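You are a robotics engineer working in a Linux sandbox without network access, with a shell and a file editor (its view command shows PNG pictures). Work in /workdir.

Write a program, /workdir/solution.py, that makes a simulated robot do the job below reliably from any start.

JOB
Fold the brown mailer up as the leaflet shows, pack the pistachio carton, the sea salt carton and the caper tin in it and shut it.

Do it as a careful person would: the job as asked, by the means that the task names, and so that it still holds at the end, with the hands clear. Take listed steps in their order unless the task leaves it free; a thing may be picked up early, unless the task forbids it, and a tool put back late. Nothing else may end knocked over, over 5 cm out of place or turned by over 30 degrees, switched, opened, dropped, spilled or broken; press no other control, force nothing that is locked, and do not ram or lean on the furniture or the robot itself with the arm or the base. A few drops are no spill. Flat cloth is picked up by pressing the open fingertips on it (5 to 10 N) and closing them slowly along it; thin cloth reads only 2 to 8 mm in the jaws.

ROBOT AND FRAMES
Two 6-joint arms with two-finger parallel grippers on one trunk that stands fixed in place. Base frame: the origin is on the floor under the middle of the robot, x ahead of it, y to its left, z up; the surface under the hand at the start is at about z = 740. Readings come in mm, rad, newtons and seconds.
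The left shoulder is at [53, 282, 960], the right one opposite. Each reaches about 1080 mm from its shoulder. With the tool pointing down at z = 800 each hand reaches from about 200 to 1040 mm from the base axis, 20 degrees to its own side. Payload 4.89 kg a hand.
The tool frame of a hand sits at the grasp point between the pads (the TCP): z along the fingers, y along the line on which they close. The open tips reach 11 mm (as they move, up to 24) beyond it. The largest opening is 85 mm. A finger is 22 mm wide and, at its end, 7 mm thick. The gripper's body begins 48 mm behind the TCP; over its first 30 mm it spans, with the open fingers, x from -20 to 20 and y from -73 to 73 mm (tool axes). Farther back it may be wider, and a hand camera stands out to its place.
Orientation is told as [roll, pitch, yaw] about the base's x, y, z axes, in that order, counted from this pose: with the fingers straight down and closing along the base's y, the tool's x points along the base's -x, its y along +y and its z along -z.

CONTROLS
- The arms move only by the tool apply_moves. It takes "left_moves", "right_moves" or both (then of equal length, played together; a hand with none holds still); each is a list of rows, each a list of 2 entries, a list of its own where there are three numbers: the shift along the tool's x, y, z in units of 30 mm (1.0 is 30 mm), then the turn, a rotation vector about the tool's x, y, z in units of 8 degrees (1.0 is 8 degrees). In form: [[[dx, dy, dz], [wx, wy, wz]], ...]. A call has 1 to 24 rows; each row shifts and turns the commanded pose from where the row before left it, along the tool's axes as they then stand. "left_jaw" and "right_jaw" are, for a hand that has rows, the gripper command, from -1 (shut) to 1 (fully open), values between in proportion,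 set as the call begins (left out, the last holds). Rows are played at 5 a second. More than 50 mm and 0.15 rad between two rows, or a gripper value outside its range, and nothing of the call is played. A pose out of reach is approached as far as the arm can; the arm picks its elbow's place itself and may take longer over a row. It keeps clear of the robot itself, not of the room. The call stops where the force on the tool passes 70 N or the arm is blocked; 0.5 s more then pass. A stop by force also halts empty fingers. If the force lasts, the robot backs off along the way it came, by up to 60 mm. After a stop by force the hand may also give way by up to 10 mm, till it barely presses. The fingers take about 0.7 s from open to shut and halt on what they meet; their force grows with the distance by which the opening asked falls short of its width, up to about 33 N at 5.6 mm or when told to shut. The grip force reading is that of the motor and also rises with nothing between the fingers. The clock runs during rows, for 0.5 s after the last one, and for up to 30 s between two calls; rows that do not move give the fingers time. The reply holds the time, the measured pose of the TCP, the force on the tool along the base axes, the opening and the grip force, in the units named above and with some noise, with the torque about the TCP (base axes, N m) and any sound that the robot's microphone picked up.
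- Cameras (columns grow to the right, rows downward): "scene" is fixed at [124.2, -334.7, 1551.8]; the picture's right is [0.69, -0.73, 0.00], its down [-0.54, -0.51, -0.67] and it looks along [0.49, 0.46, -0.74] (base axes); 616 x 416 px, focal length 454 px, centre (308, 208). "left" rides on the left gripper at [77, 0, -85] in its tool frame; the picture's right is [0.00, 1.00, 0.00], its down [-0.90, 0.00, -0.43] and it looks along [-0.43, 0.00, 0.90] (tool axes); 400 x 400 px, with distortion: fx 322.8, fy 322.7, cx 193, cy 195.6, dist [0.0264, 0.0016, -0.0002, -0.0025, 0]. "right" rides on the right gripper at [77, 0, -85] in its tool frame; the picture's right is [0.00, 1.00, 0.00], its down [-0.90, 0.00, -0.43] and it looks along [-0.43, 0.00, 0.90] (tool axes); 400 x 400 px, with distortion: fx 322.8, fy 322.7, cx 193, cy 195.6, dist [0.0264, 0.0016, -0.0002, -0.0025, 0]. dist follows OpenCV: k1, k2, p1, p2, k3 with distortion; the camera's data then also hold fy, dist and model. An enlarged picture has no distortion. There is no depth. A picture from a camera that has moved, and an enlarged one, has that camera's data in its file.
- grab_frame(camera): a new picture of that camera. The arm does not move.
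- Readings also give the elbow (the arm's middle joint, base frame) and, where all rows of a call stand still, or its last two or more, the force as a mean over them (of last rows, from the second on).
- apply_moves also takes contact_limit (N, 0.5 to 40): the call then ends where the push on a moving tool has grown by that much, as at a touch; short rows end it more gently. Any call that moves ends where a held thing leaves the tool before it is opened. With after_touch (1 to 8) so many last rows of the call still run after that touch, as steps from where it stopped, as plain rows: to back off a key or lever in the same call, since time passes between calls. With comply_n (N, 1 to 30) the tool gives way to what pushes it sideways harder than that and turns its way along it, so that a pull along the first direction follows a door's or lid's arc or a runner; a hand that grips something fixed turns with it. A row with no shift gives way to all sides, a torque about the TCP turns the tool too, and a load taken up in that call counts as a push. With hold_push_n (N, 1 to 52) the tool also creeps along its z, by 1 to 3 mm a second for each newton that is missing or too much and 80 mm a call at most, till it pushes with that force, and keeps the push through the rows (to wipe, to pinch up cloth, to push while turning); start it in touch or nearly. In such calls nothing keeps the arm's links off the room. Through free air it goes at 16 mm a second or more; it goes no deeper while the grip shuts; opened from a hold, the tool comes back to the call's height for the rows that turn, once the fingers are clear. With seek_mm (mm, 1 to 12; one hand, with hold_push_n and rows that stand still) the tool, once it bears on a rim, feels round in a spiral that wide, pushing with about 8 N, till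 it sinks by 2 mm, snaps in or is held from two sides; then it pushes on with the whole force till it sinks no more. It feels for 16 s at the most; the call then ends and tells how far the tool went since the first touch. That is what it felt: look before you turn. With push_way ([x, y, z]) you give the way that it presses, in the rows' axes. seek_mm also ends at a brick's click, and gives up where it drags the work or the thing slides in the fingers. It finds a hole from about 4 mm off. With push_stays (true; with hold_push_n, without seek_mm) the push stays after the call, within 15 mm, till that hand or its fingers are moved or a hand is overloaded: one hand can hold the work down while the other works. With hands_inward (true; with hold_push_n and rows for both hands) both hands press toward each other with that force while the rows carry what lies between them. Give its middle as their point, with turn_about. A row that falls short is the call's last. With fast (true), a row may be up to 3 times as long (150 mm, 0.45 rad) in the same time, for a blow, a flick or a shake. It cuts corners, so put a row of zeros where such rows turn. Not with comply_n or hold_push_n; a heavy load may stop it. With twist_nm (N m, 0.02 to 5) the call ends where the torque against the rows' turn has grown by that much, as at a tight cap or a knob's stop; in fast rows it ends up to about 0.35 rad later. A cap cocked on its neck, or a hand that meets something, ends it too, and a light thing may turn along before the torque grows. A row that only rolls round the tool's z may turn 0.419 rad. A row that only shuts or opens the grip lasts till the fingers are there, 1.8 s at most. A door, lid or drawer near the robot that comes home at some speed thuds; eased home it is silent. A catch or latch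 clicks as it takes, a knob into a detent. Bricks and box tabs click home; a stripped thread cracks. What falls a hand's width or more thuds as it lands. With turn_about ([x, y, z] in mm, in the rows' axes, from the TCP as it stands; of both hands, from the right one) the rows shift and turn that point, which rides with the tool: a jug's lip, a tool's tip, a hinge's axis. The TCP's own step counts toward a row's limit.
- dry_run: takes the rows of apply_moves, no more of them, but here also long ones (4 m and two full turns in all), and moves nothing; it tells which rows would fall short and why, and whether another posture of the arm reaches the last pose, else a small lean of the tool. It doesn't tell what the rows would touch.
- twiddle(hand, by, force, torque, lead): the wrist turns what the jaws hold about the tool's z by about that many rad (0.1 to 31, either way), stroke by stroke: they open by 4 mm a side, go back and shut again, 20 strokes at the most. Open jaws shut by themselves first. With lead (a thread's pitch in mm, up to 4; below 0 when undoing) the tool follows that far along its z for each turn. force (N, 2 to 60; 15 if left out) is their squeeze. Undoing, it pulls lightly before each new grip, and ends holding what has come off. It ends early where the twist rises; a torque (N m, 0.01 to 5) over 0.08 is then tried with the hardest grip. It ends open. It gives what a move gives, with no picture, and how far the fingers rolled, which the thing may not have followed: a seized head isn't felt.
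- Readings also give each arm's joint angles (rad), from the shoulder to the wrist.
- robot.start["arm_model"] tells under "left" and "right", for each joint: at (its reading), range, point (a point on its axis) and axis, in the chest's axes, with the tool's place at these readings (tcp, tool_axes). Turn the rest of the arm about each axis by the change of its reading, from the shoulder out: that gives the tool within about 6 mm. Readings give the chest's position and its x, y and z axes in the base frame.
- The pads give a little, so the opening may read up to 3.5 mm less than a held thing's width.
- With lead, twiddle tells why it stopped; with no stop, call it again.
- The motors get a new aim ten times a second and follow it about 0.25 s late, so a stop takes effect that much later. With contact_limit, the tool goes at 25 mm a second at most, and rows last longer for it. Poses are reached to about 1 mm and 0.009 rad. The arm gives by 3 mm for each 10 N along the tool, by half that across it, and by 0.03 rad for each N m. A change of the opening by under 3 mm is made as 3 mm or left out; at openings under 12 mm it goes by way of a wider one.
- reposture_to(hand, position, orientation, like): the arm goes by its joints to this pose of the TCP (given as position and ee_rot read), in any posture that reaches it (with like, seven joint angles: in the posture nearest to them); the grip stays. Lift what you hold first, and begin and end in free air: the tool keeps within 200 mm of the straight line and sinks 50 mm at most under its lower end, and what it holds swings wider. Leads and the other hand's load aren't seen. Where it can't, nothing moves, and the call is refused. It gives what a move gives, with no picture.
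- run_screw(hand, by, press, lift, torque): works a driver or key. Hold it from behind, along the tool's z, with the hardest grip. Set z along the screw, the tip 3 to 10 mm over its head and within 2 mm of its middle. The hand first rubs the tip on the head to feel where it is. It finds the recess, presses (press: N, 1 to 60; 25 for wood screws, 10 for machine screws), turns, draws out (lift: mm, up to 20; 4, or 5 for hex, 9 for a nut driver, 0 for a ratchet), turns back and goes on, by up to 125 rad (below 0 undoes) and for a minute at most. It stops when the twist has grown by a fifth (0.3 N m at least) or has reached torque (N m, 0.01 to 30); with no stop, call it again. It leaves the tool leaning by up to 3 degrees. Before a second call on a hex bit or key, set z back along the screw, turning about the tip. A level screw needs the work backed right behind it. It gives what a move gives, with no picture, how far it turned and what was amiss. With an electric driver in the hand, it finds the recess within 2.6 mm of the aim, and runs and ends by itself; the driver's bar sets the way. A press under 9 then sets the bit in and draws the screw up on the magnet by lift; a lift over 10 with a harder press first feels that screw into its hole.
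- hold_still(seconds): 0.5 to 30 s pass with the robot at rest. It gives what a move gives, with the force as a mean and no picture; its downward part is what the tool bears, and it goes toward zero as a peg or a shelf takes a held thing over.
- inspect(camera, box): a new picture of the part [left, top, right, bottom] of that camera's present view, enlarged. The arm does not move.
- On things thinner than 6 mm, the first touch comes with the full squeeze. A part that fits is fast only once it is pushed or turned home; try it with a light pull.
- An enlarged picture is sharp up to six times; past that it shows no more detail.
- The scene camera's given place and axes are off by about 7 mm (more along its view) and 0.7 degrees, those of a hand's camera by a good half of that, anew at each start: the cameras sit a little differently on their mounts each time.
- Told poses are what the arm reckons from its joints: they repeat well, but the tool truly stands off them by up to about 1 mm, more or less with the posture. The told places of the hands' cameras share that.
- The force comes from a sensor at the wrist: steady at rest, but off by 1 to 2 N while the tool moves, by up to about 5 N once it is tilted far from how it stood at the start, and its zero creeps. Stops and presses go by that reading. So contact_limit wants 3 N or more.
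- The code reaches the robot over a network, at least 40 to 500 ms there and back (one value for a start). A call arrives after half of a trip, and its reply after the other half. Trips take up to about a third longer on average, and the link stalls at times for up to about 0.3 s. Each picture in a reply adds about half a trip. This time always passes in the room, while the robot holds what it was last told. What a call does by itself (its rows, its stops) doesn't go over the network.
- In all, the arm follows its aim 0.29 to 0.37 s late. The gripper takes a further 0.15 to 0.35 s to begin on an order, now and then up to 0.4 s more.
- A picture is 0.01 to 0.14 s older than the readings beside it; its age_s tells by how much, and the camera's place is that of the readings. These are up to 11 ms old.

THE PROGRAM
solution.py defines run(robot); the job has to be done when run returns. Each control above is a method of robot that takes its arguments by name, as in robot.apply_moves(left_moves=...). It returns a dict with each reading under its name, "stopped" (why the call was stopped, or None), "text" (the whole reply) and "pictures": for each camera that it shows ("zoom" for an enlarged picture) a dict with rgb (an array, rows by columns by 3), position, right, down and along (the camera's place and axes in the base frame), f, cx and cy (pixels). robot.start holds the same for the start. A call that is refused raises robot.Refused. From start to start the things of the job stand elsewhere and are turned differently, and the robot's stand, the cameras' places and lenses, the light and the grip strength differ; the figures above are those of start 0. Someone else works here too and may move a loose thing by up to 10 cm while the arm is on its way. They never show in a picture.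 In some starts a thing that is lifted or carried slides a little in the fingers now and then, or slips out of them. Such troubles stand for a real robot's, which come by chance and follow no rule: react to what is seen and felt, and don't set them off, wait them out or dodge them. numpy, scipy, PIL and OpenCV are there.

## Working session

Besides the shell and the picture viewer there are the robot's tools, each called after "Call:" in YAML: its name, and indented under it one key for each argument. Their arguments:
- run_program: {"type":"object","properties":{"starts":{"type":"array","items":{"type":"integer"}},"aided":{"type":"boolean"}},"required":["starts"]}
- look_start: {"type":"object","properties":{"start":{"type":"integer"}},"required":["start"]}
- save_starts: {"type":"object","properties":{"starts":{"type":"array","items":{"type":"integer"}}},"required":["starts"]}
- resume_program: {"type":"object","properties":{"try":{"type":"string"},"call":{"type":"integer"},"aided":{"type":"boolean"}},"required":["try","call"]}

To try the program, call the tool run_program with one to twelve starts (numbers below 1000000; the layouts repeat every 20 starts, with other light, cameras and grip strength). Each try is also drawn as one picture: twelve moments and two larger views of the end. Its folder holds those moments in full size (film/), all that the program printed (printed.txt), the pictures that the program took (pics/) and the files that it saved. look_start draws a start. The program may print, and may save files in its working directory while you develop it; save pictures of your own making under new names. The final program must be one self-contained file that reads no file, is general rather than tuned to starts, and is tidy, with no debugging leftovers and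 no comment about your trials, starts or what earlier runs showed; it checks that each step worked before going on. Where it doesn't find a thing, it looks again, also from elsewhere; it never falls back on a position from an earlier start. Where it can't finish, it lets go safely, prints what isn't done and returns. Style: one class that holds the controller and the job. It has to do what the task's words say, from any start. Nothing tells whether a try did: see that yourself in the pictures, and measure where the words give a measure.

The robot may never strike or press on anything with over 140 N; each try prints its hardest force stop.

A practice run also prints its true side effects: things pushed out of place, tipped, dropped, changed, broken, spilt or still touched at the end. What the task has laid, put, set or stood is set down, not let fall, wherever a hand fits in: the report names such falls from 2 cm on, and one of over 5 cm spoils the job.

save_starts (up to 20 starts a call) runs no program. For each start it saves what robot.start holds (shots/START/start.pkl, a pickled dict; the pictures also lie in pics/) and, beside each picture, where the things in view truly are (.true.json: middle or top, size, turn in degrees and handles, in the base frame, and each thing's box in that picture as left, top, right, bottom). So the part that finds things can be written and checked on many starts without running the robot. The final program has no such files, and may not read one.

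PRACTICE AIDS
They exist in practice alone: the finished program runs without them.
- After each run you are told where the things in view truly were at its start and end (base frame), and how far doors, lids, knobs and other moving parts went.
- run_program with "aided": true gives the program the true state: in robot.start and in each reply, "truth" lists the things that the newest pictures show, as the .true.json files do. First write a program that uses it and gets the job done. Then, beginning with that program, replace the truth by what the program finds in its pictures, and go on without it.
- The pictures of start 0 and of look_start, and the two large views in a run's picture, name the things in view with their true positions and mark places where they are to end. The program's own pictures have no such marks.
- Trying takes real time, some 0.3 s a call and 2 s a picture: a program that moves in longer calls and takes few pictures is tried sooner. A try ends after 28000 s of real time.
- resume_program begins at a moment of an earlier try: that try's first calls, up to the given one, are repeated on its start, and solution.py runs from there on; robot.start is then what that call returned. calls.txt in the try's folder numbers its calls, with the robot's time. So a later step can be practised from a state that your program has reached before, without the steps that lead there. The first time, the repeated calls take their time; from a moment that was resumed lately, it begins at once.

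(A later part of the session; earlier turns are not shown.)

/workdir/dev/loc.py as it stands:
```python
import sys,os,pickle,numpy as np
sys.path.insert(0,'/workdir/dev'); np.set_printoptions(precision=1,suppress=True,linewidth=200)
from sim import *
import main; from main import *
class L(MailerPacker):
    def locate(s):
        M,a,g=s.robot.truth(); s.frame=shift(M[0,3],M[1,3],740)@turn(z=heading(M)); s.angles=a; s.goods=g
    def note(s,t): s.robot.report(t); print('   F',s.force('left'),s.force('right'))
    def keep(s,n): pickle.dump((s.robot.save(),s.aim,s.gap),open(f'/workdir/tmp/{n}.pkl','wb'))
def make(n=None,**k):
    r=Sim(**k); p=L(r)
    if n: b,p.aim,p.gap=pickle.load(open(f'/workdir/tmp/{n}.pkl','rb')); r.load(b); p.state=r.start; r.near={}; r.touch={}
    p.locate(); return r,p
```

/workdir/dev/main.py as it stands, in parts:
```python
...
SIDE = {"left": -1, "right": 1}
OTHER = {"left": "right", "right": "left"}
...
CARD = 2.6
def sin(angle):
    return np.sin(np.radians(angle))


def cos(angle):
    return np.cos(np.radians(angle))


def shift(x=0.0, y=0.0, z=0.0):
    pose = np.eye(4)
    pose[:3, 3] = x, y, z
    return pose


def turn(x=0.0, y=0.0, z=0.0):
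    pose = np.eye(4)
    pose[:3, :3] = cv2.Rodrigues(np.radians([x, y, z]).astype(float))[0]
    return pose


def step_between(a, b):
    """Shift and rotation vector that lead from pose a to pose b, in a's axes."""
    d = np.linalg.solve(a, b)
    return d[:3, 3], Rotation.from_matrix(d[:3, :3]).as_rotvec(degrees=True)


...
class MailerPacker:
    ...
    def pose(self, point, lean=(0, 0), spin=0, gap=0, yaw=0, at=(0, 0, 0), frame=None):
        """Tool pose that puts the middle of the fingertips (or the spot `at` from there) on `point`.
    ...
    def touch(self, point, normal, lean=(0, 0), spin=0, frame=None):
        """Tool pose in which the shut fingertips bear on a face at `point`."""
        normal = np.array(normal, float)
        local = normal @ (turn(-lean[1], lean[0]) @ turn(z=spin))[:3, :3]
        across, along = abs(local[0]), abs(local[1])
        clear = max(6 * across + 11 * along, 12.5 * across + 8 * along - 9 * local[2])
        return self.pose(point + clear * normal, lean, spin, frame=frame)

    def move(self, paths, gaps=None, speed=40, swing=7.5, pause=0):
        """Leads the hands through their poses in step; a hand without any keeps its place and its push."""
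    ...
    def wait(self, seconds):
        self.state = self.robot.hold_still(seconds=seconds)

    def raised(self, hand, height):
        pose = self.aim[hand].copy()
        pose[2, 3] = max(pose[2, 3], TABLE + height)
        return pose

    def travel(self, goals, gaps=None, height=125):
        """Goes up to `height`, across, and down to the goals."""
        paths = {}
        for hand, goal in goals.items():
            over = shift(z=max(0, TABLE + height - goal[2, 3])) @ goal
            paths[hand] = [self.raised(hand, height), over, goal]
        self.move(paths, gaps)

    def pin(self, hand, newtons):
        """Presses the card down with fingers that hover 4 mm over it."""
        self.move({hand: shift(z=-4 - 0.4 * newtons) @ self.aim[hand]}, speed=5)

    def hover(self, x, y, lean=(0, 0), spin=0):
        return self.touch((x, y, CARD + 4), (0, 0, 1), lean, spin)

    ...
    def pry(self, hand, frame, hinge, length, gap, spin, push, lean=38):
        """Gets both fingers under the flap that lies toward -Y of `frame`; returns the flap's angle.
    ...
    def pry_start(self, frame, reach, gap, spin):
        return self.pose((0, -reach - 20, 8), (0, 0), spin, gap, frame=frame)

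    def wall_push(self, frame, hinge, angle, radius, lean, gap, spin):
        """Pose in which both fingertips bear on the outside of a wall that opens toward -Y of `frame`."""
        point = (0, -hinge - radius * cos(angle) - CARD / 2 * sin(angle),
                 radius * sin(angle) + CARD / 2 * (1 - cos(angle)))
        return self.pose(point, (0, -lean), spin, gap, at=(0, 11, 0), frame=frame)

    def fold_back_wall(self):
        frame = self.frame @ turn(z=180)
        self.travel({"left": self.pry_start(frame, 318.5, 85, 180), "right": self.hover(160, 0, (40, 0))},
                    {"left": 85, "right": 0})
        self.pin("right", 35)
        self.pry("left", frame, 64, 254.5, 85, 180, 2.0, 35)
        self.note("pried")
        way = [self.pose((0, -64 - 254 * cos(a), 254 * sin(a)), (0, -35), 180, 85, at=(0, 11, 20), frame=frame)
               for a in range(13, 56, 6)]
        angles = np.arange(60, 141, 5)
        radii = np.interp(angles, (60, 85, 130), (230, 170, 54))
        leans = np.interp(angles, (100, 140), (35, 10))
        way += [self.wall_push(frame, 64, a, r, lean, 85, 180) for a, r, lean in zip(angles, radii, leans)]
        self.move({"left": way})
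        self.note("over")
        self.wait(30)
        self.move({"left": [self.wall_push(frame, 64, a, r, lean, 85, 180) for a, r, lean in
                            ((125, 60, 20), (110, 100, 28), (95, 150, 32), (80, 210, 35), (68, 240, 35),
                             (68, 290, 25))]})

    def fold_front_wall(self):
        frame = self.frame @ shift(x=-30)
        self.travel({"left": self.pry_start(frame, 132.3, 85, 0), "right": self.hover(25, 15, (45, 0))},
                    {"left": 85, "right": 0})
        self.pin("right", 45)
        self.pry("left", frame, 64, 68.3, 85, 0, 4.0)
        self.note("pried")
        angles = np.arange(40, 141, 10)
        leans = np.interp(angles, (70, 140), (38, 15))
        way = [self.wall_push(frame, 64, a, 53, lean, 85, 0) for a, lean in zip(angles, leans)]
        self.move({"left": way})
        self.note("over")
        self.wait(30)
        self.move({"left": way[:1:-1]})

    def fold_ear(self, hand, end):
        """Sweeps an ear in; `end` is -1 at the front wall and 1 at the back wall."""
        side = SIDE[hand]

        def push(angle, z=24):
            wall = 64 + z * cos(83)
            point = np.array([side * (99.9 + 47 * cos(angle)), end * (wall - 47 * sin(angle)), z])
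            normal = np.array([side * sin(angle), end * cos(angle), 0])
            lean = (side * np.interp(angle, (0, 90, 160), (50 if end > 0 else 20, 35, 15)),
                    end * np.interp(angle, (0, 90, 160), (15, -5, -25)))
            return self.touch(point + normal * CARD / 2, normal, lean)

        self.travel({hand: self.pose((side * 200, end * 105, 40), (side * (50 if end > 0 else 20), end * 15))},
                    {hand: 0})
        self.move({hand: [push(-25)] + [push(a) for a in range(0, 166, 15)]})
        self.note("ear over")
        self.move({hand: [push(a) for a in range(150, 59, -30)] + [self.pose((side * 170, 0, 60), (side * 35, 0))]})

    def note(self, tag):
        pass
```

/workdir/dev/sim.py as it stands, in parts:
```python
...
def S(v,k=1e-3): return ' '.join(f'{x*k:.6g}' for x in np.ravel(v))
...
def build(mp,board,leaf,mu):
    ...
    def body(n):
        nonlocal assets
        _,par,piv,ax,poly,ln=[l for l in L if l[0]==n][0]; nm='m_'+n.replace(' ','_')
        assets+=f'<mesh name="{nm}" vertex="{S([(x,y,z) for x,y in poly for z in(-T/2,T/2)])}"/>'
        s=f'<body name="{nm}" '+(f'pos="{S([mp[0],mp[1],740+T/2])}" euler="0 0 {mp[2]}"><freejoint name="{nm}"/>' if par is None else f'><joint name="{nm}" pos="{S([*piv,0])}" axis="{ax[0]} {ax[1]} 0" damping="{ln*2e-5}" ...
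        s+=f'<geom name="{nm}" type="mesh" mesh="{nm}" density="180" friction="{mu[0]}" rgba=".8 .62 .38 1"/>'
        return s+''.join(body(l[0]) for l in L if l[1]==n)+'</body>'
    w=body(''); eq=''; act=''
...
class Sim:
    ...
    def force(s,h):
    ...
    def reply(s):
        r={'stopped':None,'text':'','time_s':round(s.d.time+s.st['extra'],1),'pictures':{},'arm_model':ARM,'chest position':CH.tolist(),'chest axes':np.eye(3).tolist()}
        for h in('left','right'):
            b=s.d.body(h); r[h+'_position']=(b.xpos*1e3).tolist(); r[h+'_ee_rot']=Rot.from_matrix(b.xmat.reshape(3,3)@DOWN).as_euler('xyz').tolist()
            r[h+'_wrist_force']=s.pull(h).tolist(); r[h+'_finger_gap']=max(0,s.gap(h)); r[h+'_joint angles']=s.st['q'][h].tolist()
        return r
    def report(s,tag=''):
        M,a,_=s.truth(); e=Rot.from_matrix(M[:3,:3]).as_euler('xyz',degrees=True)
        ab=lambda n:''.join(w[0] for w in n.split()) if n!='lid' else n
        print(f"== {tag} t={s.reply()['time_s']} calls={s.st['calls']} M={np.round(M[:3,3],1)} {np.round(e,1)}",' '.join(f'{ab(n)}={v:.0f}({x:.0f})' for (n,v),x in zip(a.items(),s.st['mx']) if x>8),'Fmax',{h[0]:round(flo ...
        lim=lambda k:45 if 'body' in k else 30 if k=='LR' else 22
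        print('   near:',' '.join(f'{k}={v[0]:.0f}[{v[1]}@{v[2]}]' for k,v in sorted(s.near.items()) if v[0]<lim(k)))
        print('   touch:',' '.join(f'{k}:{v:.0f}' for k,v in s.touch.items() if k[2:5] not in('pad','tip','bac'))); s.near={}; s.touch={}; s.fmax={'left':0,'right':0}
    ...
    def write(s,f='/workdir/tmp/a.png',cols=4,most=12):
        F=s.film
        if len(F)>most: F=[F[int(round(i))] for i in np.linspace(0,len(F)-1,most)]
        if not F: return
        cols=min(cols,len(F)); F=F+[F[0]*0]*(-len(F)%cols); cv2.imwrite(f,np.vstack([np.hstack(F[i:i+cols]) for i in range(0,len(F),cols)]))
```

View /workdir/tmp/a.png

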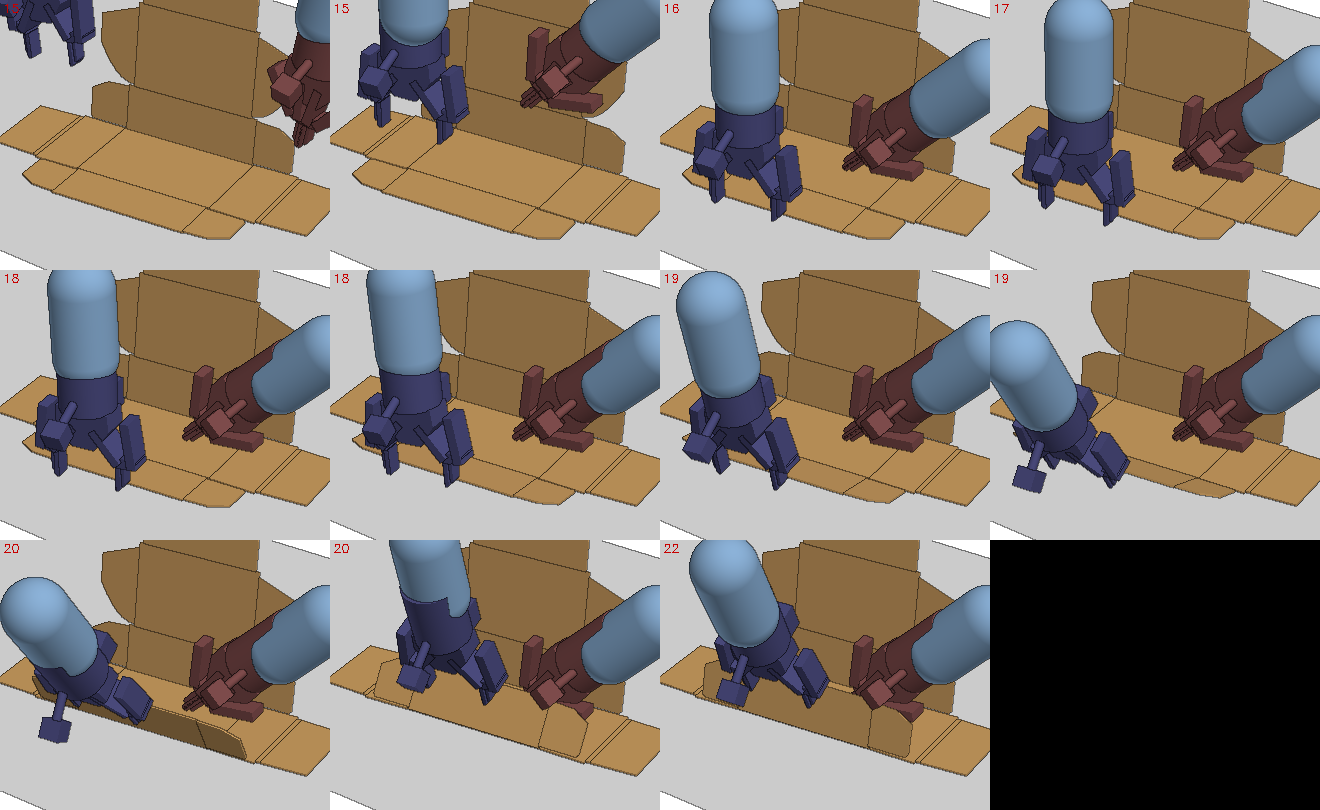

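```bash
cd /workdir && python3 - <<'E'
s=open('dev/main.py').read()
a=s.index("    def fold_front_wall"); b=s.index("    def fold_ear")
s=s[:a]+'''    def fold_front_wall(self):
        frame = self.frame
        self.travel({"right": self.pry_start(frame, 132.3, 85, 0), "left": self.hover(20, 35, (0, 25))},
                    {"right": 85, "left": 0})
        self.pin("left", 45)
        self.pry("right", frame, 64, 68.3, 85, 0, 4.0)
        self.note("pried")
        angles = np.arange(40, 141, 10)
        leans = np.interp(angles, (70, 140), (38, 25))
        way = [self.wall_push(frame, 64, a, 53, lean, 85, 0) for a, lean in zip(angles, leans)]
        self.move({"right": way})
        self.note("over")
        self.wait(30)
        self.move({"right": way[:1:-1]})

    def relocate(self, goal):
        """Takes the mailer by its front wall and slides it to `goal`."""
        def grip(frame, z):
            return self.pose((35, -64 - z * cos(84), z), (0, -6), 90, frame=frame)
        self.travel({"right": grip(self.frame, 90)}, {"right": 45})
        self.move({"right": grip(self.frame, 38)})
        self.move({}, {"right": 0}, pause=2)
        d, w = step_between(self.frame, goal)
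        self.move({"right": [grip(self.frame @ shift(*d * s) @ turn(*w * s), 38) for s in np.linspace(0, 1, 10)[1:]]})
        self.frame = goal
        self.move({}, {"right": 45}, pause=2)
        self.move({"right": grip(goal, 100)})

'''+s[b:]
s=s.replace("self.hover(160, 0, (40, 0))","self.hover(160, 0, (36, 0))")
open('dev/main.py','w').write(s)
E
cat > tmp/t.py <<'E'
import sys; sys.path.insert(0,'/workdir/dev')
from loc import *
r,p=make(mp=(440,320,-35),leaf=(815,290,-90)); r.view=((0,0,50),-60,30,450)
n=p.note; p.note=lambda t:0
p.fold_front_wall(); n('front'); p.locate()
p.fold_back_wall(); n('back'); p.locate()
p.move({'left':[p.pose((-100,250,280),gap=85),p.pose((560,620,1000),frame=np.eye(4),spin=-90)]})
p.relocate(shift(560,320,740)@turn(z=-95)); n('slid'); p.locate(); p.keep('walls'); r.filming=7; p.note=n
for h in('right','left'):
    o=OTHER[h]
    p.travel({o:p.hover(-SIDE[h]*50,0,(-SIDE[h]*35,0)),h:p.pose((SIDE[h]*220,-60,110),(SIDE[h]*20,0))},{o:0}); p.pin(o,25)
    for e in(-1,1): p.fold_ear(h,e); n('ear')
    r.filming=0
p.keep('ears'); r.write()
E
time python3 tmp/t.py
```

```text
== front t=52.2 calls=8 M=[440.3 320.8 741.2] [ -0.    0.  -35.1] fw=84(138) Fmax {'l': 48, 'r': 10}
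   near: LR=26[cam/block@8]
   touch: 
   F [ 0.6  1.9 44.5] [-0.   0.1  0.1]
== back t=107.4 calls=17 M=[440.3 319.3 741.3] [ -0.    0.  -34.8] fw=84(138) bw=82(137) lid=-0(12) Fmax {'l': 6, 'r': 31}
   near: lcard=3[cam/tuck_flap@17] rtable=19[linka/table@17]
   touch: 
   F [ 0.  -0.1 -0.3] [ 0.4 -0.3 28.4]
== slid t=124.2 calls=24 M=[559.6 316.2 741.3] [ -0.   -0.  -94.9] fw=84(138) bw=82(137) lid=-0(12) Fmax {'l': 0, 'r': 31}
   near: rtable=19[linka/table@18]
   touch: 
   F [ 0. -0.  0.] [-0.   0.  -0.4]
== ear over t=136.0 calls=28 M=[575.4 326.5 741.2] [  0.   -0.1 -82.9] fw=117(138) bw=82(137) lid=-0(12) rfe=1(14) Fmax {'l': 27, 'r': 10}
   near: lcard=8[block/left_lid_wing@28] ltable=20[linkb/table@28]
   touch: l.inl>front_wall:3 r.inl>front_wall:1
   F [-2.3  3.8 18.7] [ 0.7 -0.9  0.8]
== ear t=138.8 calls=29 M=[576.4 325.8 741.2] [  0.1  -0.1 -81.6] fw=84(138) bw=82(137) lid=-0(12) rfe=1(14) Fmax {'l': 24, 'r': 6}
   near: lcard=6[block/left_lid_wing@29] ltable=20[linkb/table@29]
   touch: r.inl>front_wall:2
   F [ 0.1  3.3 18.6] [-0.3 -0.2 -0.2]
== ear over t=145.0 calls=31 M=[576.1 325.8 741.2] [  0.   -0.  -81.5] fw=84(138) bw=82(137) lid=-0(12) rfe=1(14) Fmax {'l': 22, 'r': 0}
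   near: lcard=6[block/left_lid_wing@30] ltable=20[linkb/table@30]
   touch: 
   F [ 0.3  1.8 18.7] [ 0.1 -0.1  0. ]
== ear t=147.8 calls=32 M=[576.1 325.8 741.2] [ -0.   -0.  -81.5] fw=84(138) bw=82(137) lid=-0(12) rfe=1(14) Fmax {'l': 23, 'r': 0}
   near: lcard=6[block/left_lid_wing@32] ltable=20[linkb/table@32]
   touch: 
   F [ 0.3  1.4 18.7] [-0.2  0.2 -0.2]
== ear over t=158.4 calls=36 M=[576.  325.9 741.3] [  0.    0.  -81.5] fw=72(138) bw=82(137) lid=-0(12) lfe=160(160) rfe=1(14) Fmax {'l': 2, 'r': 21}
   near: lcard=-17[w2/tuck_flap@36] llim=21[j3@36] rtable=20[linka/table@36]
   touch: r.link>R_front_ear:1 r.palm>R_front_ear:0
   F [-1.1  1.  -0. ] [-0.   0.8 19.3]
== ear t=161.2 calls=37 M=[576.  325.8 741.3] [  0.    0.  -81.5] fw=82(138) bw=82(137) lid=-0(12) lfe=87(160) rfe=-1(14) Fmax {'l': 1, 'r': 21}
   near: lcard=-6[w3/tuck_flap@37] rtable=20[linka/table@37]
   touch: r.link>R_front_ear:0
   F [ 0.3 -0.2 -0.2] [-0.   0.7 19.3]
== ear over t=167.4 calls=39 M=[555.2 310.2 741.3] [  0.    0.  -66.4] fw=64(138) bw=117(137) lid=2(12) lfe=87(160) llw=76(76) rfe=-5(14) Fmax {'l': 20, 'r': 27}
   near: lcard=-1[cam/left_lid_wing@39] lleafl=17[block/leaflet@39] rcard=-1[block/right_lid_wing@39] rtable=20[linka/table@39]
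   touch: r.link>R_front_ear:3 r.block>R_lid_wing:3 l.cam>L_lid_wing:13 l.link>back_wall:2 l.link>lid:0
   F [-4.7  0.3  2.3] [ 8.  -0.5 19.3]
== ear t=170.2 calls=40 M=[555.  310.6 741.3] [  0.    0.  -66.3] fw=65(138) bw=82(137) lid=-0(12) lfe=87(160) llw=37(76) rfe=-5(14) Fmax {'l': 4, 'r': 23}
   near: lcard=-0[cam/left_lid_wing@40] rcard=-0[block/right_lid_wing@40] rtable=20[linka/table@40]
   touch: l.cam>L_lid_wing:2 r.link>R_front_ear:1 r.block>R_lid_wing:1
   F [ 0.2  0.2 -0.2] [ 5.6 -0.4 19.6]
real	0m10.798s
user	0m10.947s
sys	0m0.052s
```

View /workdir/tmp/a.png

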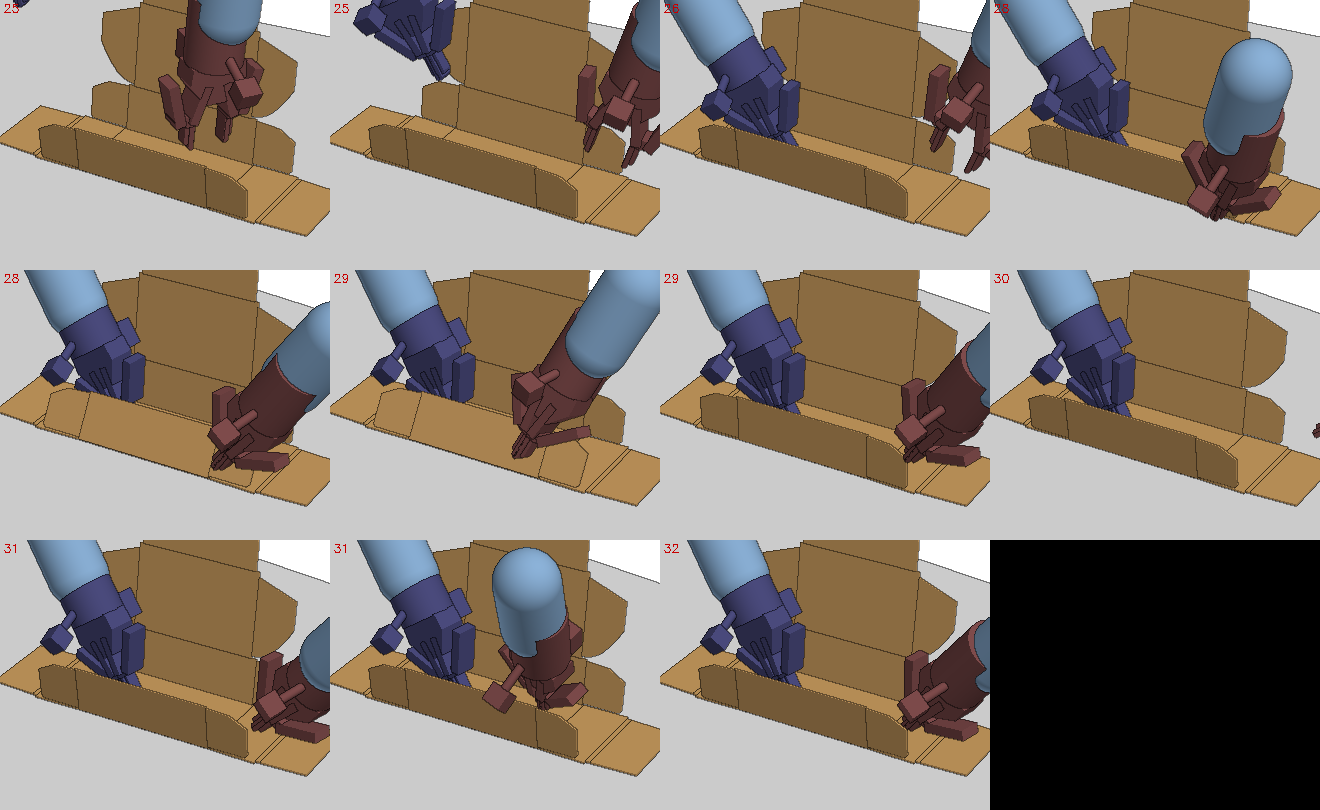

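```bash
cd /workdir && python3 - <<'E'
s=open('dev/main.py').read()
s=s.replace('''        def push(angle, z=24):
''','''        def push(angle):
            z = np.interp(angle, (10, 80, 160), (8, 20, 14))
''')
open('dev/main.py','w').write(s)
E
cat > tmp/t2.py <<'E'
import sys; sys.path.insert(0,'/workdir/dev')
from loc import *
r,p=make('walls',leaf=(815,290,-90)); r.view=((30,0,50),-110,45,400); r.filming=5; n=p.note; p.note=lambda t:0
for h in('right','left'):
    o=OTHER[h]
    p.travel({o:p.hover(-SIDE[h]*50,0,(-SIDE[h]*35,0)),h:p.pose((SIDE[h]*220,-60,110),(SIDE[h]*20,0))},{o:0}); p.pin(o,25); r.film=r.film if h=='left' else []
    for e in(-1,1): p.fold_ear(h,e); n('ear')
    r.filming=0
p.keep('ears'); r.write()
E
time python3 tmp/t2.py
```

```text
== ear t=138.9 calls=29 M=[560.  315.8 741.2] [  0.1  -0.1 -94.7] fw=84(138) bw=82(137) lid=-0(12) rfe=88(163) Fmax {'l': 22, 'r': 3}
   near: lcard=19[block/left_lid_wing@28] ltable=20[linkb/table@29] rcard=-0[w2/tuck_flap@28]
   touch: r.link>R_front_ear:0
   F [-0.3  0.5 18.6] [-0.3 -0.2 -0.3]
== ear t=147.9 calls=32 M=[560.  316.  741.2] [ -0.   -0.  -94.7] fw=84(138) bw=82(137) lid=-0(12) rbe=86(160) rfe=88(163) Fmax {'l': 21, 'r': 2}
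   near: lcard=8[block/left_lid_wing@31] ltable=20[linkb/table@31] rcard=9[cam/front_wall@31] rtable=10[linka/table@31]
   touch: 
   F [-0.2  0.4 18.6] [-0.2  0.2 -0.3]
== ear t=161.2 calls=37 M=[548.5 316.8 741.3] [  0.    0.  -94.3] fw=89(138) bw=78(137) lid=-0(12) lfe=82(153) rbe=47(160) rfe=76(163) row=0(14) Fmax {'l': 2, 'r': 57}
   near: lcard=4[block/left_lid_wing@36] llim=21[j3@36] rcard=0[block/lid@33] rtable=20[linka/table@37]
   touch: r.link>R_front_ear:52 r.link>R_back_ear:2 r.palm>R_front_ear:5 l.link>L_front_ear:1
   F [ 0.3 -0.2 -0.3] [ 0.6  1.5 19.4]
== ear t=170.2 calls=40 M=[548.4 316.8 741.3] [  0.    0.  -94.3] fw=88(138) bw=71(137) lid=-0(12) lbe=94(172) lfe=82(153) rbe=51(160) rfe=75(163) row=0(14) Fmax {'l': 3, 'r': 21}
   near: lcard=4[cam/front_wall@39] lleafl=14[block/leaflet@39] ltable=11[linkb/table@39] rcard=10[block/right_back_ear@40] rtable=20[linka/table@39]
   touch: r.palm>R_front_ear:1 r.link>R_front_ear:1 r.link>R_back_ear:1
   F [ 0.2  0.2 -0.3] [ 0.5  0.8 19.4]
real	0m6.329s
user	0m6.438s
sys	0m0.079s
```

View /workdir/tmp/a.png

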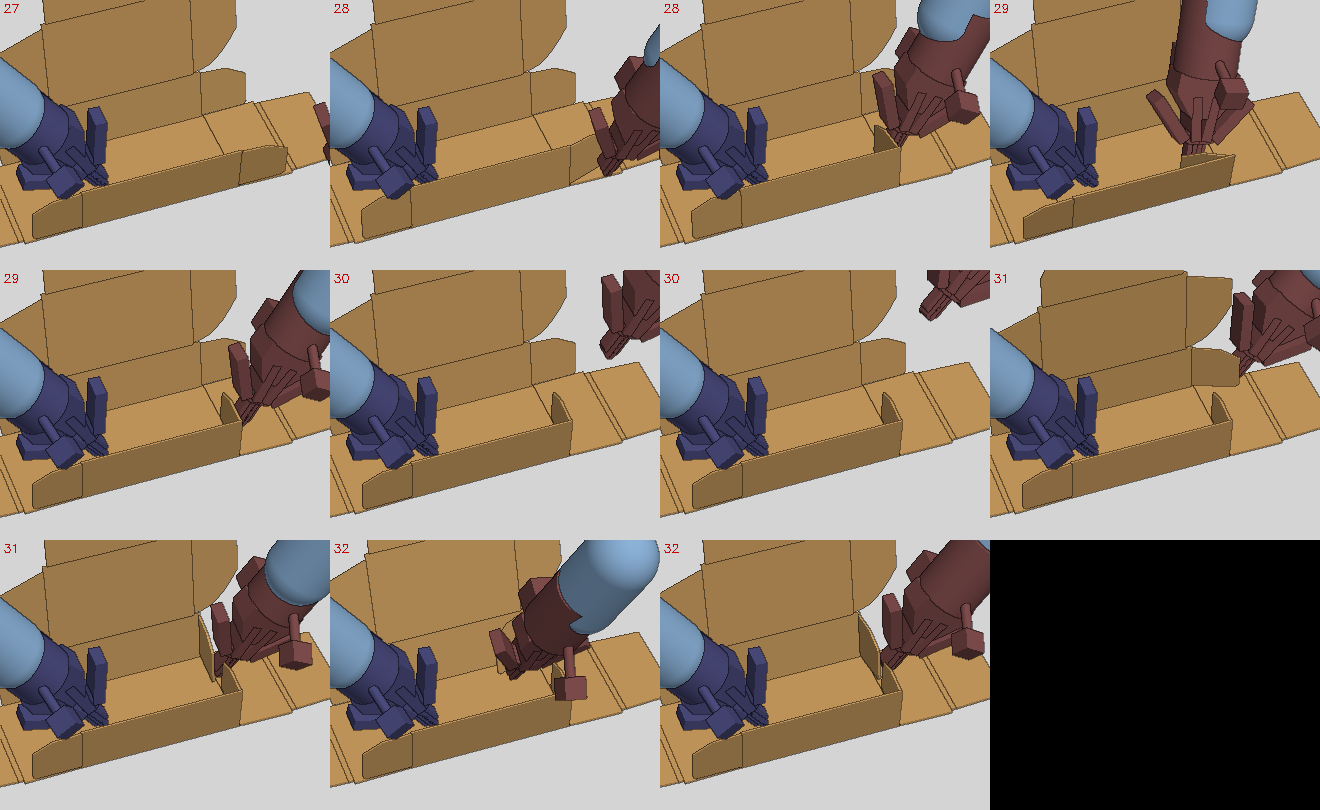

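```bash
cd /workdir && python3 - <<'E'
s=open('dev/main.py').read()
s=s.replace("end * np.interp(angle, (0, 90, 160), (15, -5, -25)))","end * np.interp(angle, (0, 90, 160), (15, 0, -20 if end > 0 else -6)))")
s=s.replace("(50 if end > 0 else 20, 35, 15)","(46 if end > 0 else 20, 35, 15)")
s=s.replace('''    def note(self, tag):''','''    def fold_ears(self, hand):
        side, other = SIDE[hand], OTHER[hand]
        self.travel({other: self.pose((-side * 195, 0, CARD + 4), spin=-side * 90, gap=85),
                     hand: self.pose((side * 220, -60, 110), (side * 20, 0))}, {other: 85, hand: 0})
        self.pin(other, 25)
        for end in (-1, 1):
            self.fold_ear(hand, end)

    def hold_floor(self, hand):
        return self.hover(SIDE[hand] * 12, -4, (SIDE[hand] * 33, 0), SIDE[hand] * 90)

    def raise_side(self, hand):
        side, other = SIDE[hand], OTHER[hand]
        frame = self.frame @ turn(z=side * 90)
        self.travel({hand: self.pry_start(frame, 248, 62, 0), other: self.hold_floor(other)}, {hand: 62, other: 0})
        self.pin(other, 40)
        self.pry(hand, frame, 103.3, 144.7, 62, 0, 2.5)
        self.note("pried")
        way = [self.pose((0, -103.3 - 144.7 * cos(a), 144.7 * sin(a)), (0, -38), 0, 62, at=(0, 11, 20), frame=frame)
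               for a in range(20, 51, 6)]
        angles = np.arange(56, 93, 6)
        radii = np.interp(angles, (56, 86), (120, 58))
        way += [self.wall_push(frame, 103.3, a, r, 38, 62, 0) for a, r in zip(angles, radii)]
        self.move({hand: way})
        self.note("up")
        self.move({hand: way[:-9:-1] + [self.pose((0, -260, 60), (0, -38), 0, 62, frame=frame)]})

    def roll_side(self, hand):
        """One finger rolls the inner wall over the ears while the other backs the outer wall."""
        side = SIDE[hand]

        def finger(which, x, z, lean, gap):
            return self.pose((side * x, 0, z), (side * lean, 0), gap=gap, at=(side * which * gap / 2, 0, 0))

        gap = 46
        self.move({hand: finger(-1, 250, 65, 50, gap)}, {hand: gap})
        way = [finger(-1, 103.3 + 120 * cos(a) + 5 * sin(a), 120 * sin(a), 50, gap) for a in range(36, 91, 9)]
        self.move({hand: way})
        self.note("up")
        for x, z, lean in ((95, 120, 50), (80, 112, 50), (68, 100, 48), (62, 85, 30), (59, 70, 15), (59, 50, 5),
                           (59, 30, 0)):
            self.move({hand: finger(-1, x, z, lean, gap)}, speed=10)
            self.note("roll")
        for gap, z in ((34, 26), (22, 22), (12, 20)):
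            self.move({hand: finger(1, 104.6, z, 0, gap)}, {hand: gap}, pause=1)
            self.note("close")
        self.move({hand: finger(1, 104.6, 20, 0, 9)}, {hand: 0}, pause=3)
        self.note("shut")
        self.move({}, {hand: 30}, pause=2)
        self.move({hand: self.raised(hand, 125)})

    def note(self, tag):''')
open('dev/main.py','w').write(s)
E
cat > tmp/t2.py <<'E'
import sys; sys.path.insert(0,'/workdir/dev')
from loc import *
r,p=make('walls',leaf=(815,290,-90)); n=p.note; p.note=lambda t:0
for h in('right','left'): p.fold_ears(h); n('ears'); p.locate()
p.keep('ears')
E
cat > tmp/t3.py <<'E'
import sys; sys.path.insert(0,'/workdir/dev')
from loc import *
r,p=make('ears',leaf=(815,290,-90)); r.view=((-80,0,70),-80,25,400); n=p.note
p.raise_side('left'); n('raised'); r.filming=4; p.roll_side('left'); n('rolled'); r.write()
E
python3 tmp/t2.py; python3 tmp/t3.py | grep -v -E '(near|touch): $'
```

```text
== ears t=147.5 calls=32 M=[559.5 316.5 741.3] [ -0.   -0.  -94.9] fw=84(138) bw=82(137) lid=-0(12) rbe=87(161) rfe=88(164) row=-0(10) Fmax {'l': 27, 'r': 16}
   near: lcard=17[w3/left_lid_wing@31] rcard=6[block/right_lid_wing@31] rtable=13[linka/table@31]
   touch: r.link>R_front_ear:2 r.link>R_lid_wing:10
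   F [-0.7 -0.1 24.6] [-0.2  0.2 -0.3]
== ears t=171.2 calls=40 M=[559.  316.4 741.3] [  0.   -0.  -94.8] fw=84(138) bw=82(137) lid=-0(12) lbe=87(161) lfe=88(163) rbe=87(161) rfe=88(164) row=-0(10) Fmax {'l': 4, 'r': 27}
   near: lcard=6[block/left_lid_wing@39] lleafl=12[block/leaflet@39] llim=21[j3@36] ltable=14[linkb/table@39]
   touch: l.link>L_front_ear:2 l.link>L_lid_wing:3
   F [ 0.2  0.2 -0.3] [ 0.2  0.1 24.8]
== pushed t=180.9 calls=43 M=[559.  316.4 741.2] [  0.    0.  -94.8] fw=84(138) bw=82(137) lid=-0(12) lbe=87(161) lfe=88(163) rbe=87(161) rfe=88(164) row=0(10) Fmax {'l': 5, 'r': 44}
   F [-0.6 -0.1  2.3] [ 1.1  0.8 40.8]
== swapped t=183.7 calls=44 M=[559.  316.5 741.2] [  0.    0.  -94.8] fw=84(138) bw=82(137) lid=-0(12) lbe=87(161) lfe=88(163) rbe=87(161) rfe=88(164) row=0(10) Fmax {'l': 0, 'r': 44}
   F [ 0. -0.  0.] [ 1.   0.7 40.8]
== pried t=187.1 calls=45 M=[559.  316.5 741.2] [  0.    0.  -94.8] fw=84(138) bw=82(137) lid=-0(12) lbe=87(161) lfe=88(163) rbe=87(161) rfe=88(164) row=0(10) Fmax {'l': 0, 'r': 44}
   F [-0.  0. -0.] [ 0.8  0.6 40.8]
== up t=190.7 calls=46 M=[559.  316.5 741.2] [  0.    0.  -94.8] fw=84(138) bw=82(137) lid=-0(12) lbe=87(161) lfe=88(163) rbe=87(161) rfe=88(164) row=0(10) Fmax {'l': 0, 'r': 44}
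   F [-0.1  0.   0. ] [ 0.7  0.5 40.8]
== raised t=193.7 calls=47 M=[559.  316.5 741.2] [  0.    0.  -94.8] fw=84(138) bw=82(137) lid=-0(12) lbe=87(161) lfe=88(163) rbe=87(161) rfe=88(164) row=0(10) Fmax {'l': 0, 'r': 44}
   F [ 0.4 -0.   0.2] [ 0.6  0.4 40.8]
== up t=199.9 calls=49 M=[559.  316.6 741.2] [  0.    0.  -94.8] fw=84(138) bw=82(137) lid=-0(12) lbe=87(161) lfe=88(163) rbe=87(161) rfe=88(164) row=0(10) Fmax {'l': 0, 'r': 44}
   F [-0.2 -0.  -0. ] [ 0.4  0.3 40.8]
== roll t=201.3 calls=50 M=[559.  316.6 741.2] [  0.    0.  -94.8] fw=84(138) bw=82(137) lid=-0(12) lbe=87(161) lfe=88(163) rbe=87(161) rfe=88(164) row=0(10) Fmax {'l': 0, 'r': 44}
   F [-0.1 -0.  -0. ] [ 0.4  0.3 40.8]
== roll t=202.7 calls=51 M=[559.  316.6 741.2] [  0.    0.  -94.8] fw=84(138) bw=82(137) lid=-0(12) lbe=87(161) lfe=88(163) rbe=87(161) rfe=88(164) row=0(10) Fmax {'l': 0, 'r': 44}
   F [-0.1 -0.   0.1] [ 0.4  0.3 40.8]
== roll t=204.1 calls=52 M=[558.9 316.6 741.2] [  0.    0.  -94.8] fw=84(138) bw=82(137) lid=-0(12) lbe=87(161) lfe=88(163) rbe=87(161) rfe=88(164) row=0(10) Fmax {'l': 0, 'r': 44}
   F [-0.1 -0.   0.1] [ 0.4  0.3 40.8]
== roll t=205.7 calls=53 M=[558.9 316.6 741.2] [  0.    0.  -94.8] fw=84(138) bw=82(137) lid=-0(12) lbe=87(161) lfe=88(163) rbe=87(161) rfe=88(164) row=0(10) Fmax {'l': 0, 'r': 44}
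   F [-0.  0.  0.] [ 0.4  0.3 40.8]
== roll t=207.1 calls=54 M=[559.  316.6 741.2] [  0.    0.  -94.9] fw=84(138) bw=83(137) lid=-0(12) lbe=86(161) lfe=88(163) rbe=87(161) rfe=88(164) row=0(10) Fmax {'l': 3, 'r': 44}
   F [-0.2 -1.6  1.7] [ 0.3  0.3 40.8]
== roll t=208.5 calls=55 M=[559.6 316.3 741.1] [ -0.    0.  -95.2] fw=84(138) bw=91(137) lid=0(12) lbe=83(161) lfe=88(163) rbe=87(161) rfe=88(164) row=0(10) Fmax {'l': 20, 'r': 39}
   near: lcard=15[block/lid@55]
   F [ -1.8 -13.7  11.8] [ 0.7  1.7 40.6]
== roll t=209.9 calls=56 M=[560.9 315.6 741.2] [  0.   0. -96.] fw=84(138) bw=81(137) lid=-0(12) lbe=86(161) lfe=88(163) rbe=87(161) rfe=88(164) row=0(10) Fmax {'l': 44, 'r': 46}
   near: lcard=9[block/lid@56] rcard=19[w3/right_lid_wing@56]
   touch: r.link>lid:3
   F [-0.  -0.2  0.6] [ 2.   4.  40.7]
== close t=211.3 calls=57 M=[560.9 315.6 741.2] [  0.   0. -96.] fw=84(138) bw=83(137) lid=-0(12) lbe=84(161) lfe=89(163) rbe=87(161) rfe=88(164) row=0(10) Fmax {'l': 3, 'r': 44}
   F [-0.3 -2.7  1.2] [ 1.9  3.8 40.7]
== close t=212.7 calls=58 M=[560.9 315.6 741.2] [  0.    0.  -96.1] fw=84(138) bw=87(137) lid=-0(12) lbe=85(161) lfe=89(163) rbe=87(161) rfe=88(164) row=0(10) Fmax {'l': 7, 'r': 47}
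   near: lcard=19[block/lid@58]
   F [-0.7 -5.8  2.3] [ 1.7  3.7 40.7]
== close t=214.1 calls=59 M=[561.  315.6 741.2] [  0.    0.  -96.1] fw=84(138) bw=88(137) lid=0(12) lbe=85(161) lfe=89(163) rbe=87(161) rfe=88(164) row=0(10) Fmax {'l': 9, 'r': 44}
   near: lcard=16[block/lid@59]
   F [-0.9 -7.5  2.7] [ 1.6  3.6 40.7]
== shut t=215.9 calls=60 M=[561.  315.6 741.2] [  0.    0.  -96.1] fw=84(138) bw=88(137) lid=-0(12) lbe=88(161) lfe=89(163) rbe=87(161) rfe=88(164) row=0(10) Fmax {'l': 9, 'r': 46}
   near: lcard=17[block/lid@60]
   F [-2.1 -7.2  2.8] [ 1.5  3.5 40.7]
== rolled t=219.1 calls=62 M=[561.  315.6 741.2] [  0.    0.  -96.2] fw=84(138) bw=82(137) lid=-0(12) lbe=87(161) lfe=88(163) rbe=87(161) rfe=88(164) row=0(10) Fmax {'l': 0, 'r': 46}
   near: lcard=17[block/lid@61]
   F [ 0.   0.  -0.4] [ 1.2  3.  40.7]
```

View /workdir/tmp/a.png

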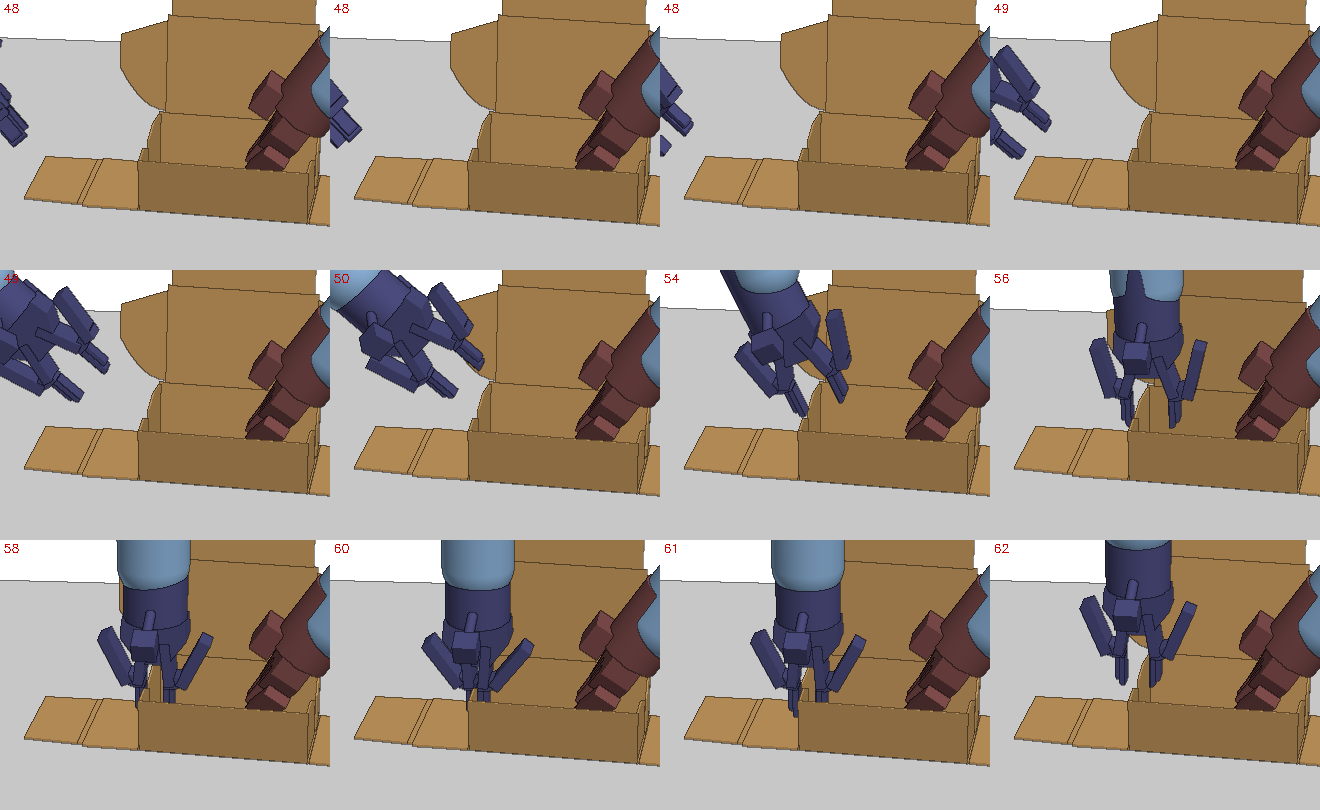

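```bash
cd /workdir && python3 - <<'E'
s=open('dev/sim.py').read()
s=s.replace("        return s+''.join(body(l[0])","""        if 'inner' in n:
            for y in(-34,34): s+=f'<geom name="{nm}_tab{y}" type="box" pos="{S([(1 if "right" in n else -1)*245,y,0])}" size=".003 .013 .0013" contype="0" conaffinity="2" density="180" rgba=".6 .45 .3 1"/>'
        return s+''.join(body(l[0])""")
a=s.index("        print(f\"== {tag}"); b=s.index("    view=(")
s=s[:a]+'''        old=getattr(s,'olda',{}); s.olda={n:(v if abs(v-old.get(n,0))>1.5 else old.get(n,0)) for n,v in a.items()}; mm=np.r_[M[:3,3],e]; om=getattr(s,'oldm',mm*0); mv=np.abs(mm-om).max()>.8
        if mv: s.oldm=mm
        lim=lambda k:45 if 'body' in k else 25 if k=='LR' else 12
        print(f"{tag} t={s.reply()['time_s']:.0f} #{s.st['calls']}",f'M={mm}' if mv else '',' '.join(f'{ab(n)}={v:.0f}({x:.0f})' for (n,v),x in zip(a.items(),s.st['mx']) if abs(v-old.get(n,0))>1.5),'Fmax',[round(float(v)) for v in s.fmax.values()],
          ' '.join(f'{k}={v[0]:.0f}[{v[1]}@{v[2]}]' for k,v in sorted(s.near.items()) if v[0]<lim(k)),
          ' '.join(f'{k}:{v:.0f}' for k,v in s.touch.items() if k[2:5] not in('pad','tip','bac'))); s.near={}; s.touch={}; s.fmax={'left':0,'right':0}
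'''+s[b:]
open('dev/sim.py','w').write(s)
s=open('dev/loc.py').read()
s=s.replace("; print('   F',s.force('left'),s.force('right'))","")
open('dev/loc.py','w').write(s)
s=open('dev/main.py').read()
a=s.index("        self.travel({hand: self.pose((side * 200, end * 105"); b=s.index("        self.note(\"ear over\")")
s=s[:a]+'''        beside = [self.pose((side * 190, end * y, 35), (side * (46 if end > 0 else 20), 0)) for y in (30, 95)]
        self.move({hand: beside + [push(-25)] + [push(a) for a in range(0, 166, 15)]})
'''+s[b:]
open('dev/main.py','w').write(s)
E
python3 tmp/t2.py; python3 tmp/t3.py
```

```text
ears t=145 #30 M=[559.4 316.6 741.3  -0.   -0.  -95. ] fw=84(138) bw=82(137) rbe=87(161) rfe=88(163) Fmax [27, 17] rcard=-49[block/lid@27] r.link>R_front_ear:2 r.link>R_lid_wing:10
ears t=166 #36  lbe=87(160) lfe=88(163) Fmax [3, 27] lcard=7[block/left_lid_wing@35] l.link>L_front_ear:2
pushed t=176 #39 M=[559.  316.5 741.2   0.    0.  -94.9] fw=84(138) bw=82(137) lbe=86(160) lfe=88(163) rbe=87(161) rfe=88(163) Fmax [9, 42]  
swapped t=179 #40  low=2(2) lwt=2(2) liw=2(2) Fmax [5, 42]  
pried t=182 #41  low=7(7) lwt=5(5) liw=4(4) Fmax [4, 48]  
up t=186 #42 M=[556.5 285.6 740.7  -0.2  -0.1 -89.1] low=66(66) lwt=0(9) liw=0(8) rfe=97(163) Fmax [4, 90] rcard=1[cam/right_front_ear@42] l.inl>L_inner_wall:1
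raised t=189 #43 M=[557.9 289.2 741.   -0.   -0.1 -82. ] fw=80(138) low=33(67) rfe=102(163) Fmax [4, 56] rcard=-0[cam/right_front_ear@43] r.cam>R_front_ear:1 r.link>front_wall:1
up t=195 #45 M=[557.5 274.3 740.5  -0.3  -0.3 -77.5] fw=78(138) low=71(72) lwt=5(9) liw=4(8) rfe=126(163) Fmax [5, 51] rcard=-0[cam/right_front_ear@45] r.link>front_wall:3 r.cam>R_front_ear:2
roll t=196 #46 M=[558.1 261.7 740.4  -0.1  -0.2 -74.5] fw=75(138) rfe=140(163) Fmax [3, 88] rcard=-0[cam/right_front_ear@46] r.cam>R_front_ear:2
roll t=198 #47 M=[559.4 254.6 740.5  -0.3  -0.2 -71.7] fw=73(138) low=76(77) rfe=148(163) Fmax [0, 69] rcard=-0[cam/right_front_ear@47] r.cam>R_front_ear:1
roll t=199 #48 M=[561.5 245.4 740.2  -0.3  -0.1 -67.9] bw=79(137) low=78(79) rfe=157(163) Fmax [4, 39] rcard=-1[cam/right_front_ear@48] r.cam>R_front_ear:2
roll t=201 #49 M=[565.  231.8 740.7   0.1  -0.4 -61.4] fw=80(138) bw=74(137) low=73(79) liw=3(8) Fmax [5, 67] rcard=-1[cam/right_front_ear@49] r.cam>R_front_ear:2
roll t=202 #50 M=[565.2 223.3 741.    0.2  -0.3 -60.4] fw=84(138) bw=71(137) low=43(79) lwt=0(9) liw=0(8) rfe=89(163) Fmax [0, 59] lcard=10[block/left_lid_wing@50] rcard=0[cam/front_wall@50] 
roll t=204 #51 M=[564.4 219.6 741.   -0.   -0.1 -59.8] bw=73(137) lid=-7(12) llw=-5(5) low=41(79) Fmax [9, 57] lcard=-0[block/left_lid_wing@51] rcard=1[cam/front_wall@51] l.palm>L_lid_wing:0 l.block>L_lid_wing:9
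roll t=205 #52 M=[565.3 208.5 740.8  -0.1  -0.1 -58.3] bw=69(137) lid=-18(38) llw=-14(36) low=43(79) Fmax [15, 49] lcard=-0[block/left_lid_wing@52] rcard=4[cam/front_wall@52] l.block>L_lid_wing:14 l.inl>L_lid_wing:2 r.link>back_wall:3
close t=206 #53 M=[565.6 202.9 740.4   0.6  -0.1 -57.7] lbe=80(160) llw=-15(36) Fmax [0, 51] lcard=-0[block/left_lid_wing@53] rcard=7[cam/front_wall@53] 
close t=208 #54 M=[565.4 199.  740.8   0.2  -0.3 -57. ] bw=67(137) lbe=68(160) Fmax [1, 54] lcard=-0[block/left_lid_wing@54] rcard=9[cam/front_wall@54] l.block>L_lid_wing:0
close t=209 #55 M=[564.8 197.1 741.    0.2  -0.2 -56.4] lbe=63(160) low=40(79) Fmax [0, 47] lcard=0[block/left_lid_wing@55] l.block>L_lid_wing:0
shut t=211 #56 M=[564.3 195.8 740.9   0.   -0.1 -56.1] bw=65(137) lbe=60(160) Fmax [0, 51] lcard=-0[block/left_lid_wing@56] 
rolled t=214 #58  bw=67(137) lid=-16(38) llw=-14(36) low=37(79) Fmax [0, 64] lcard=-0[block/left_lid_wing@57] 
```

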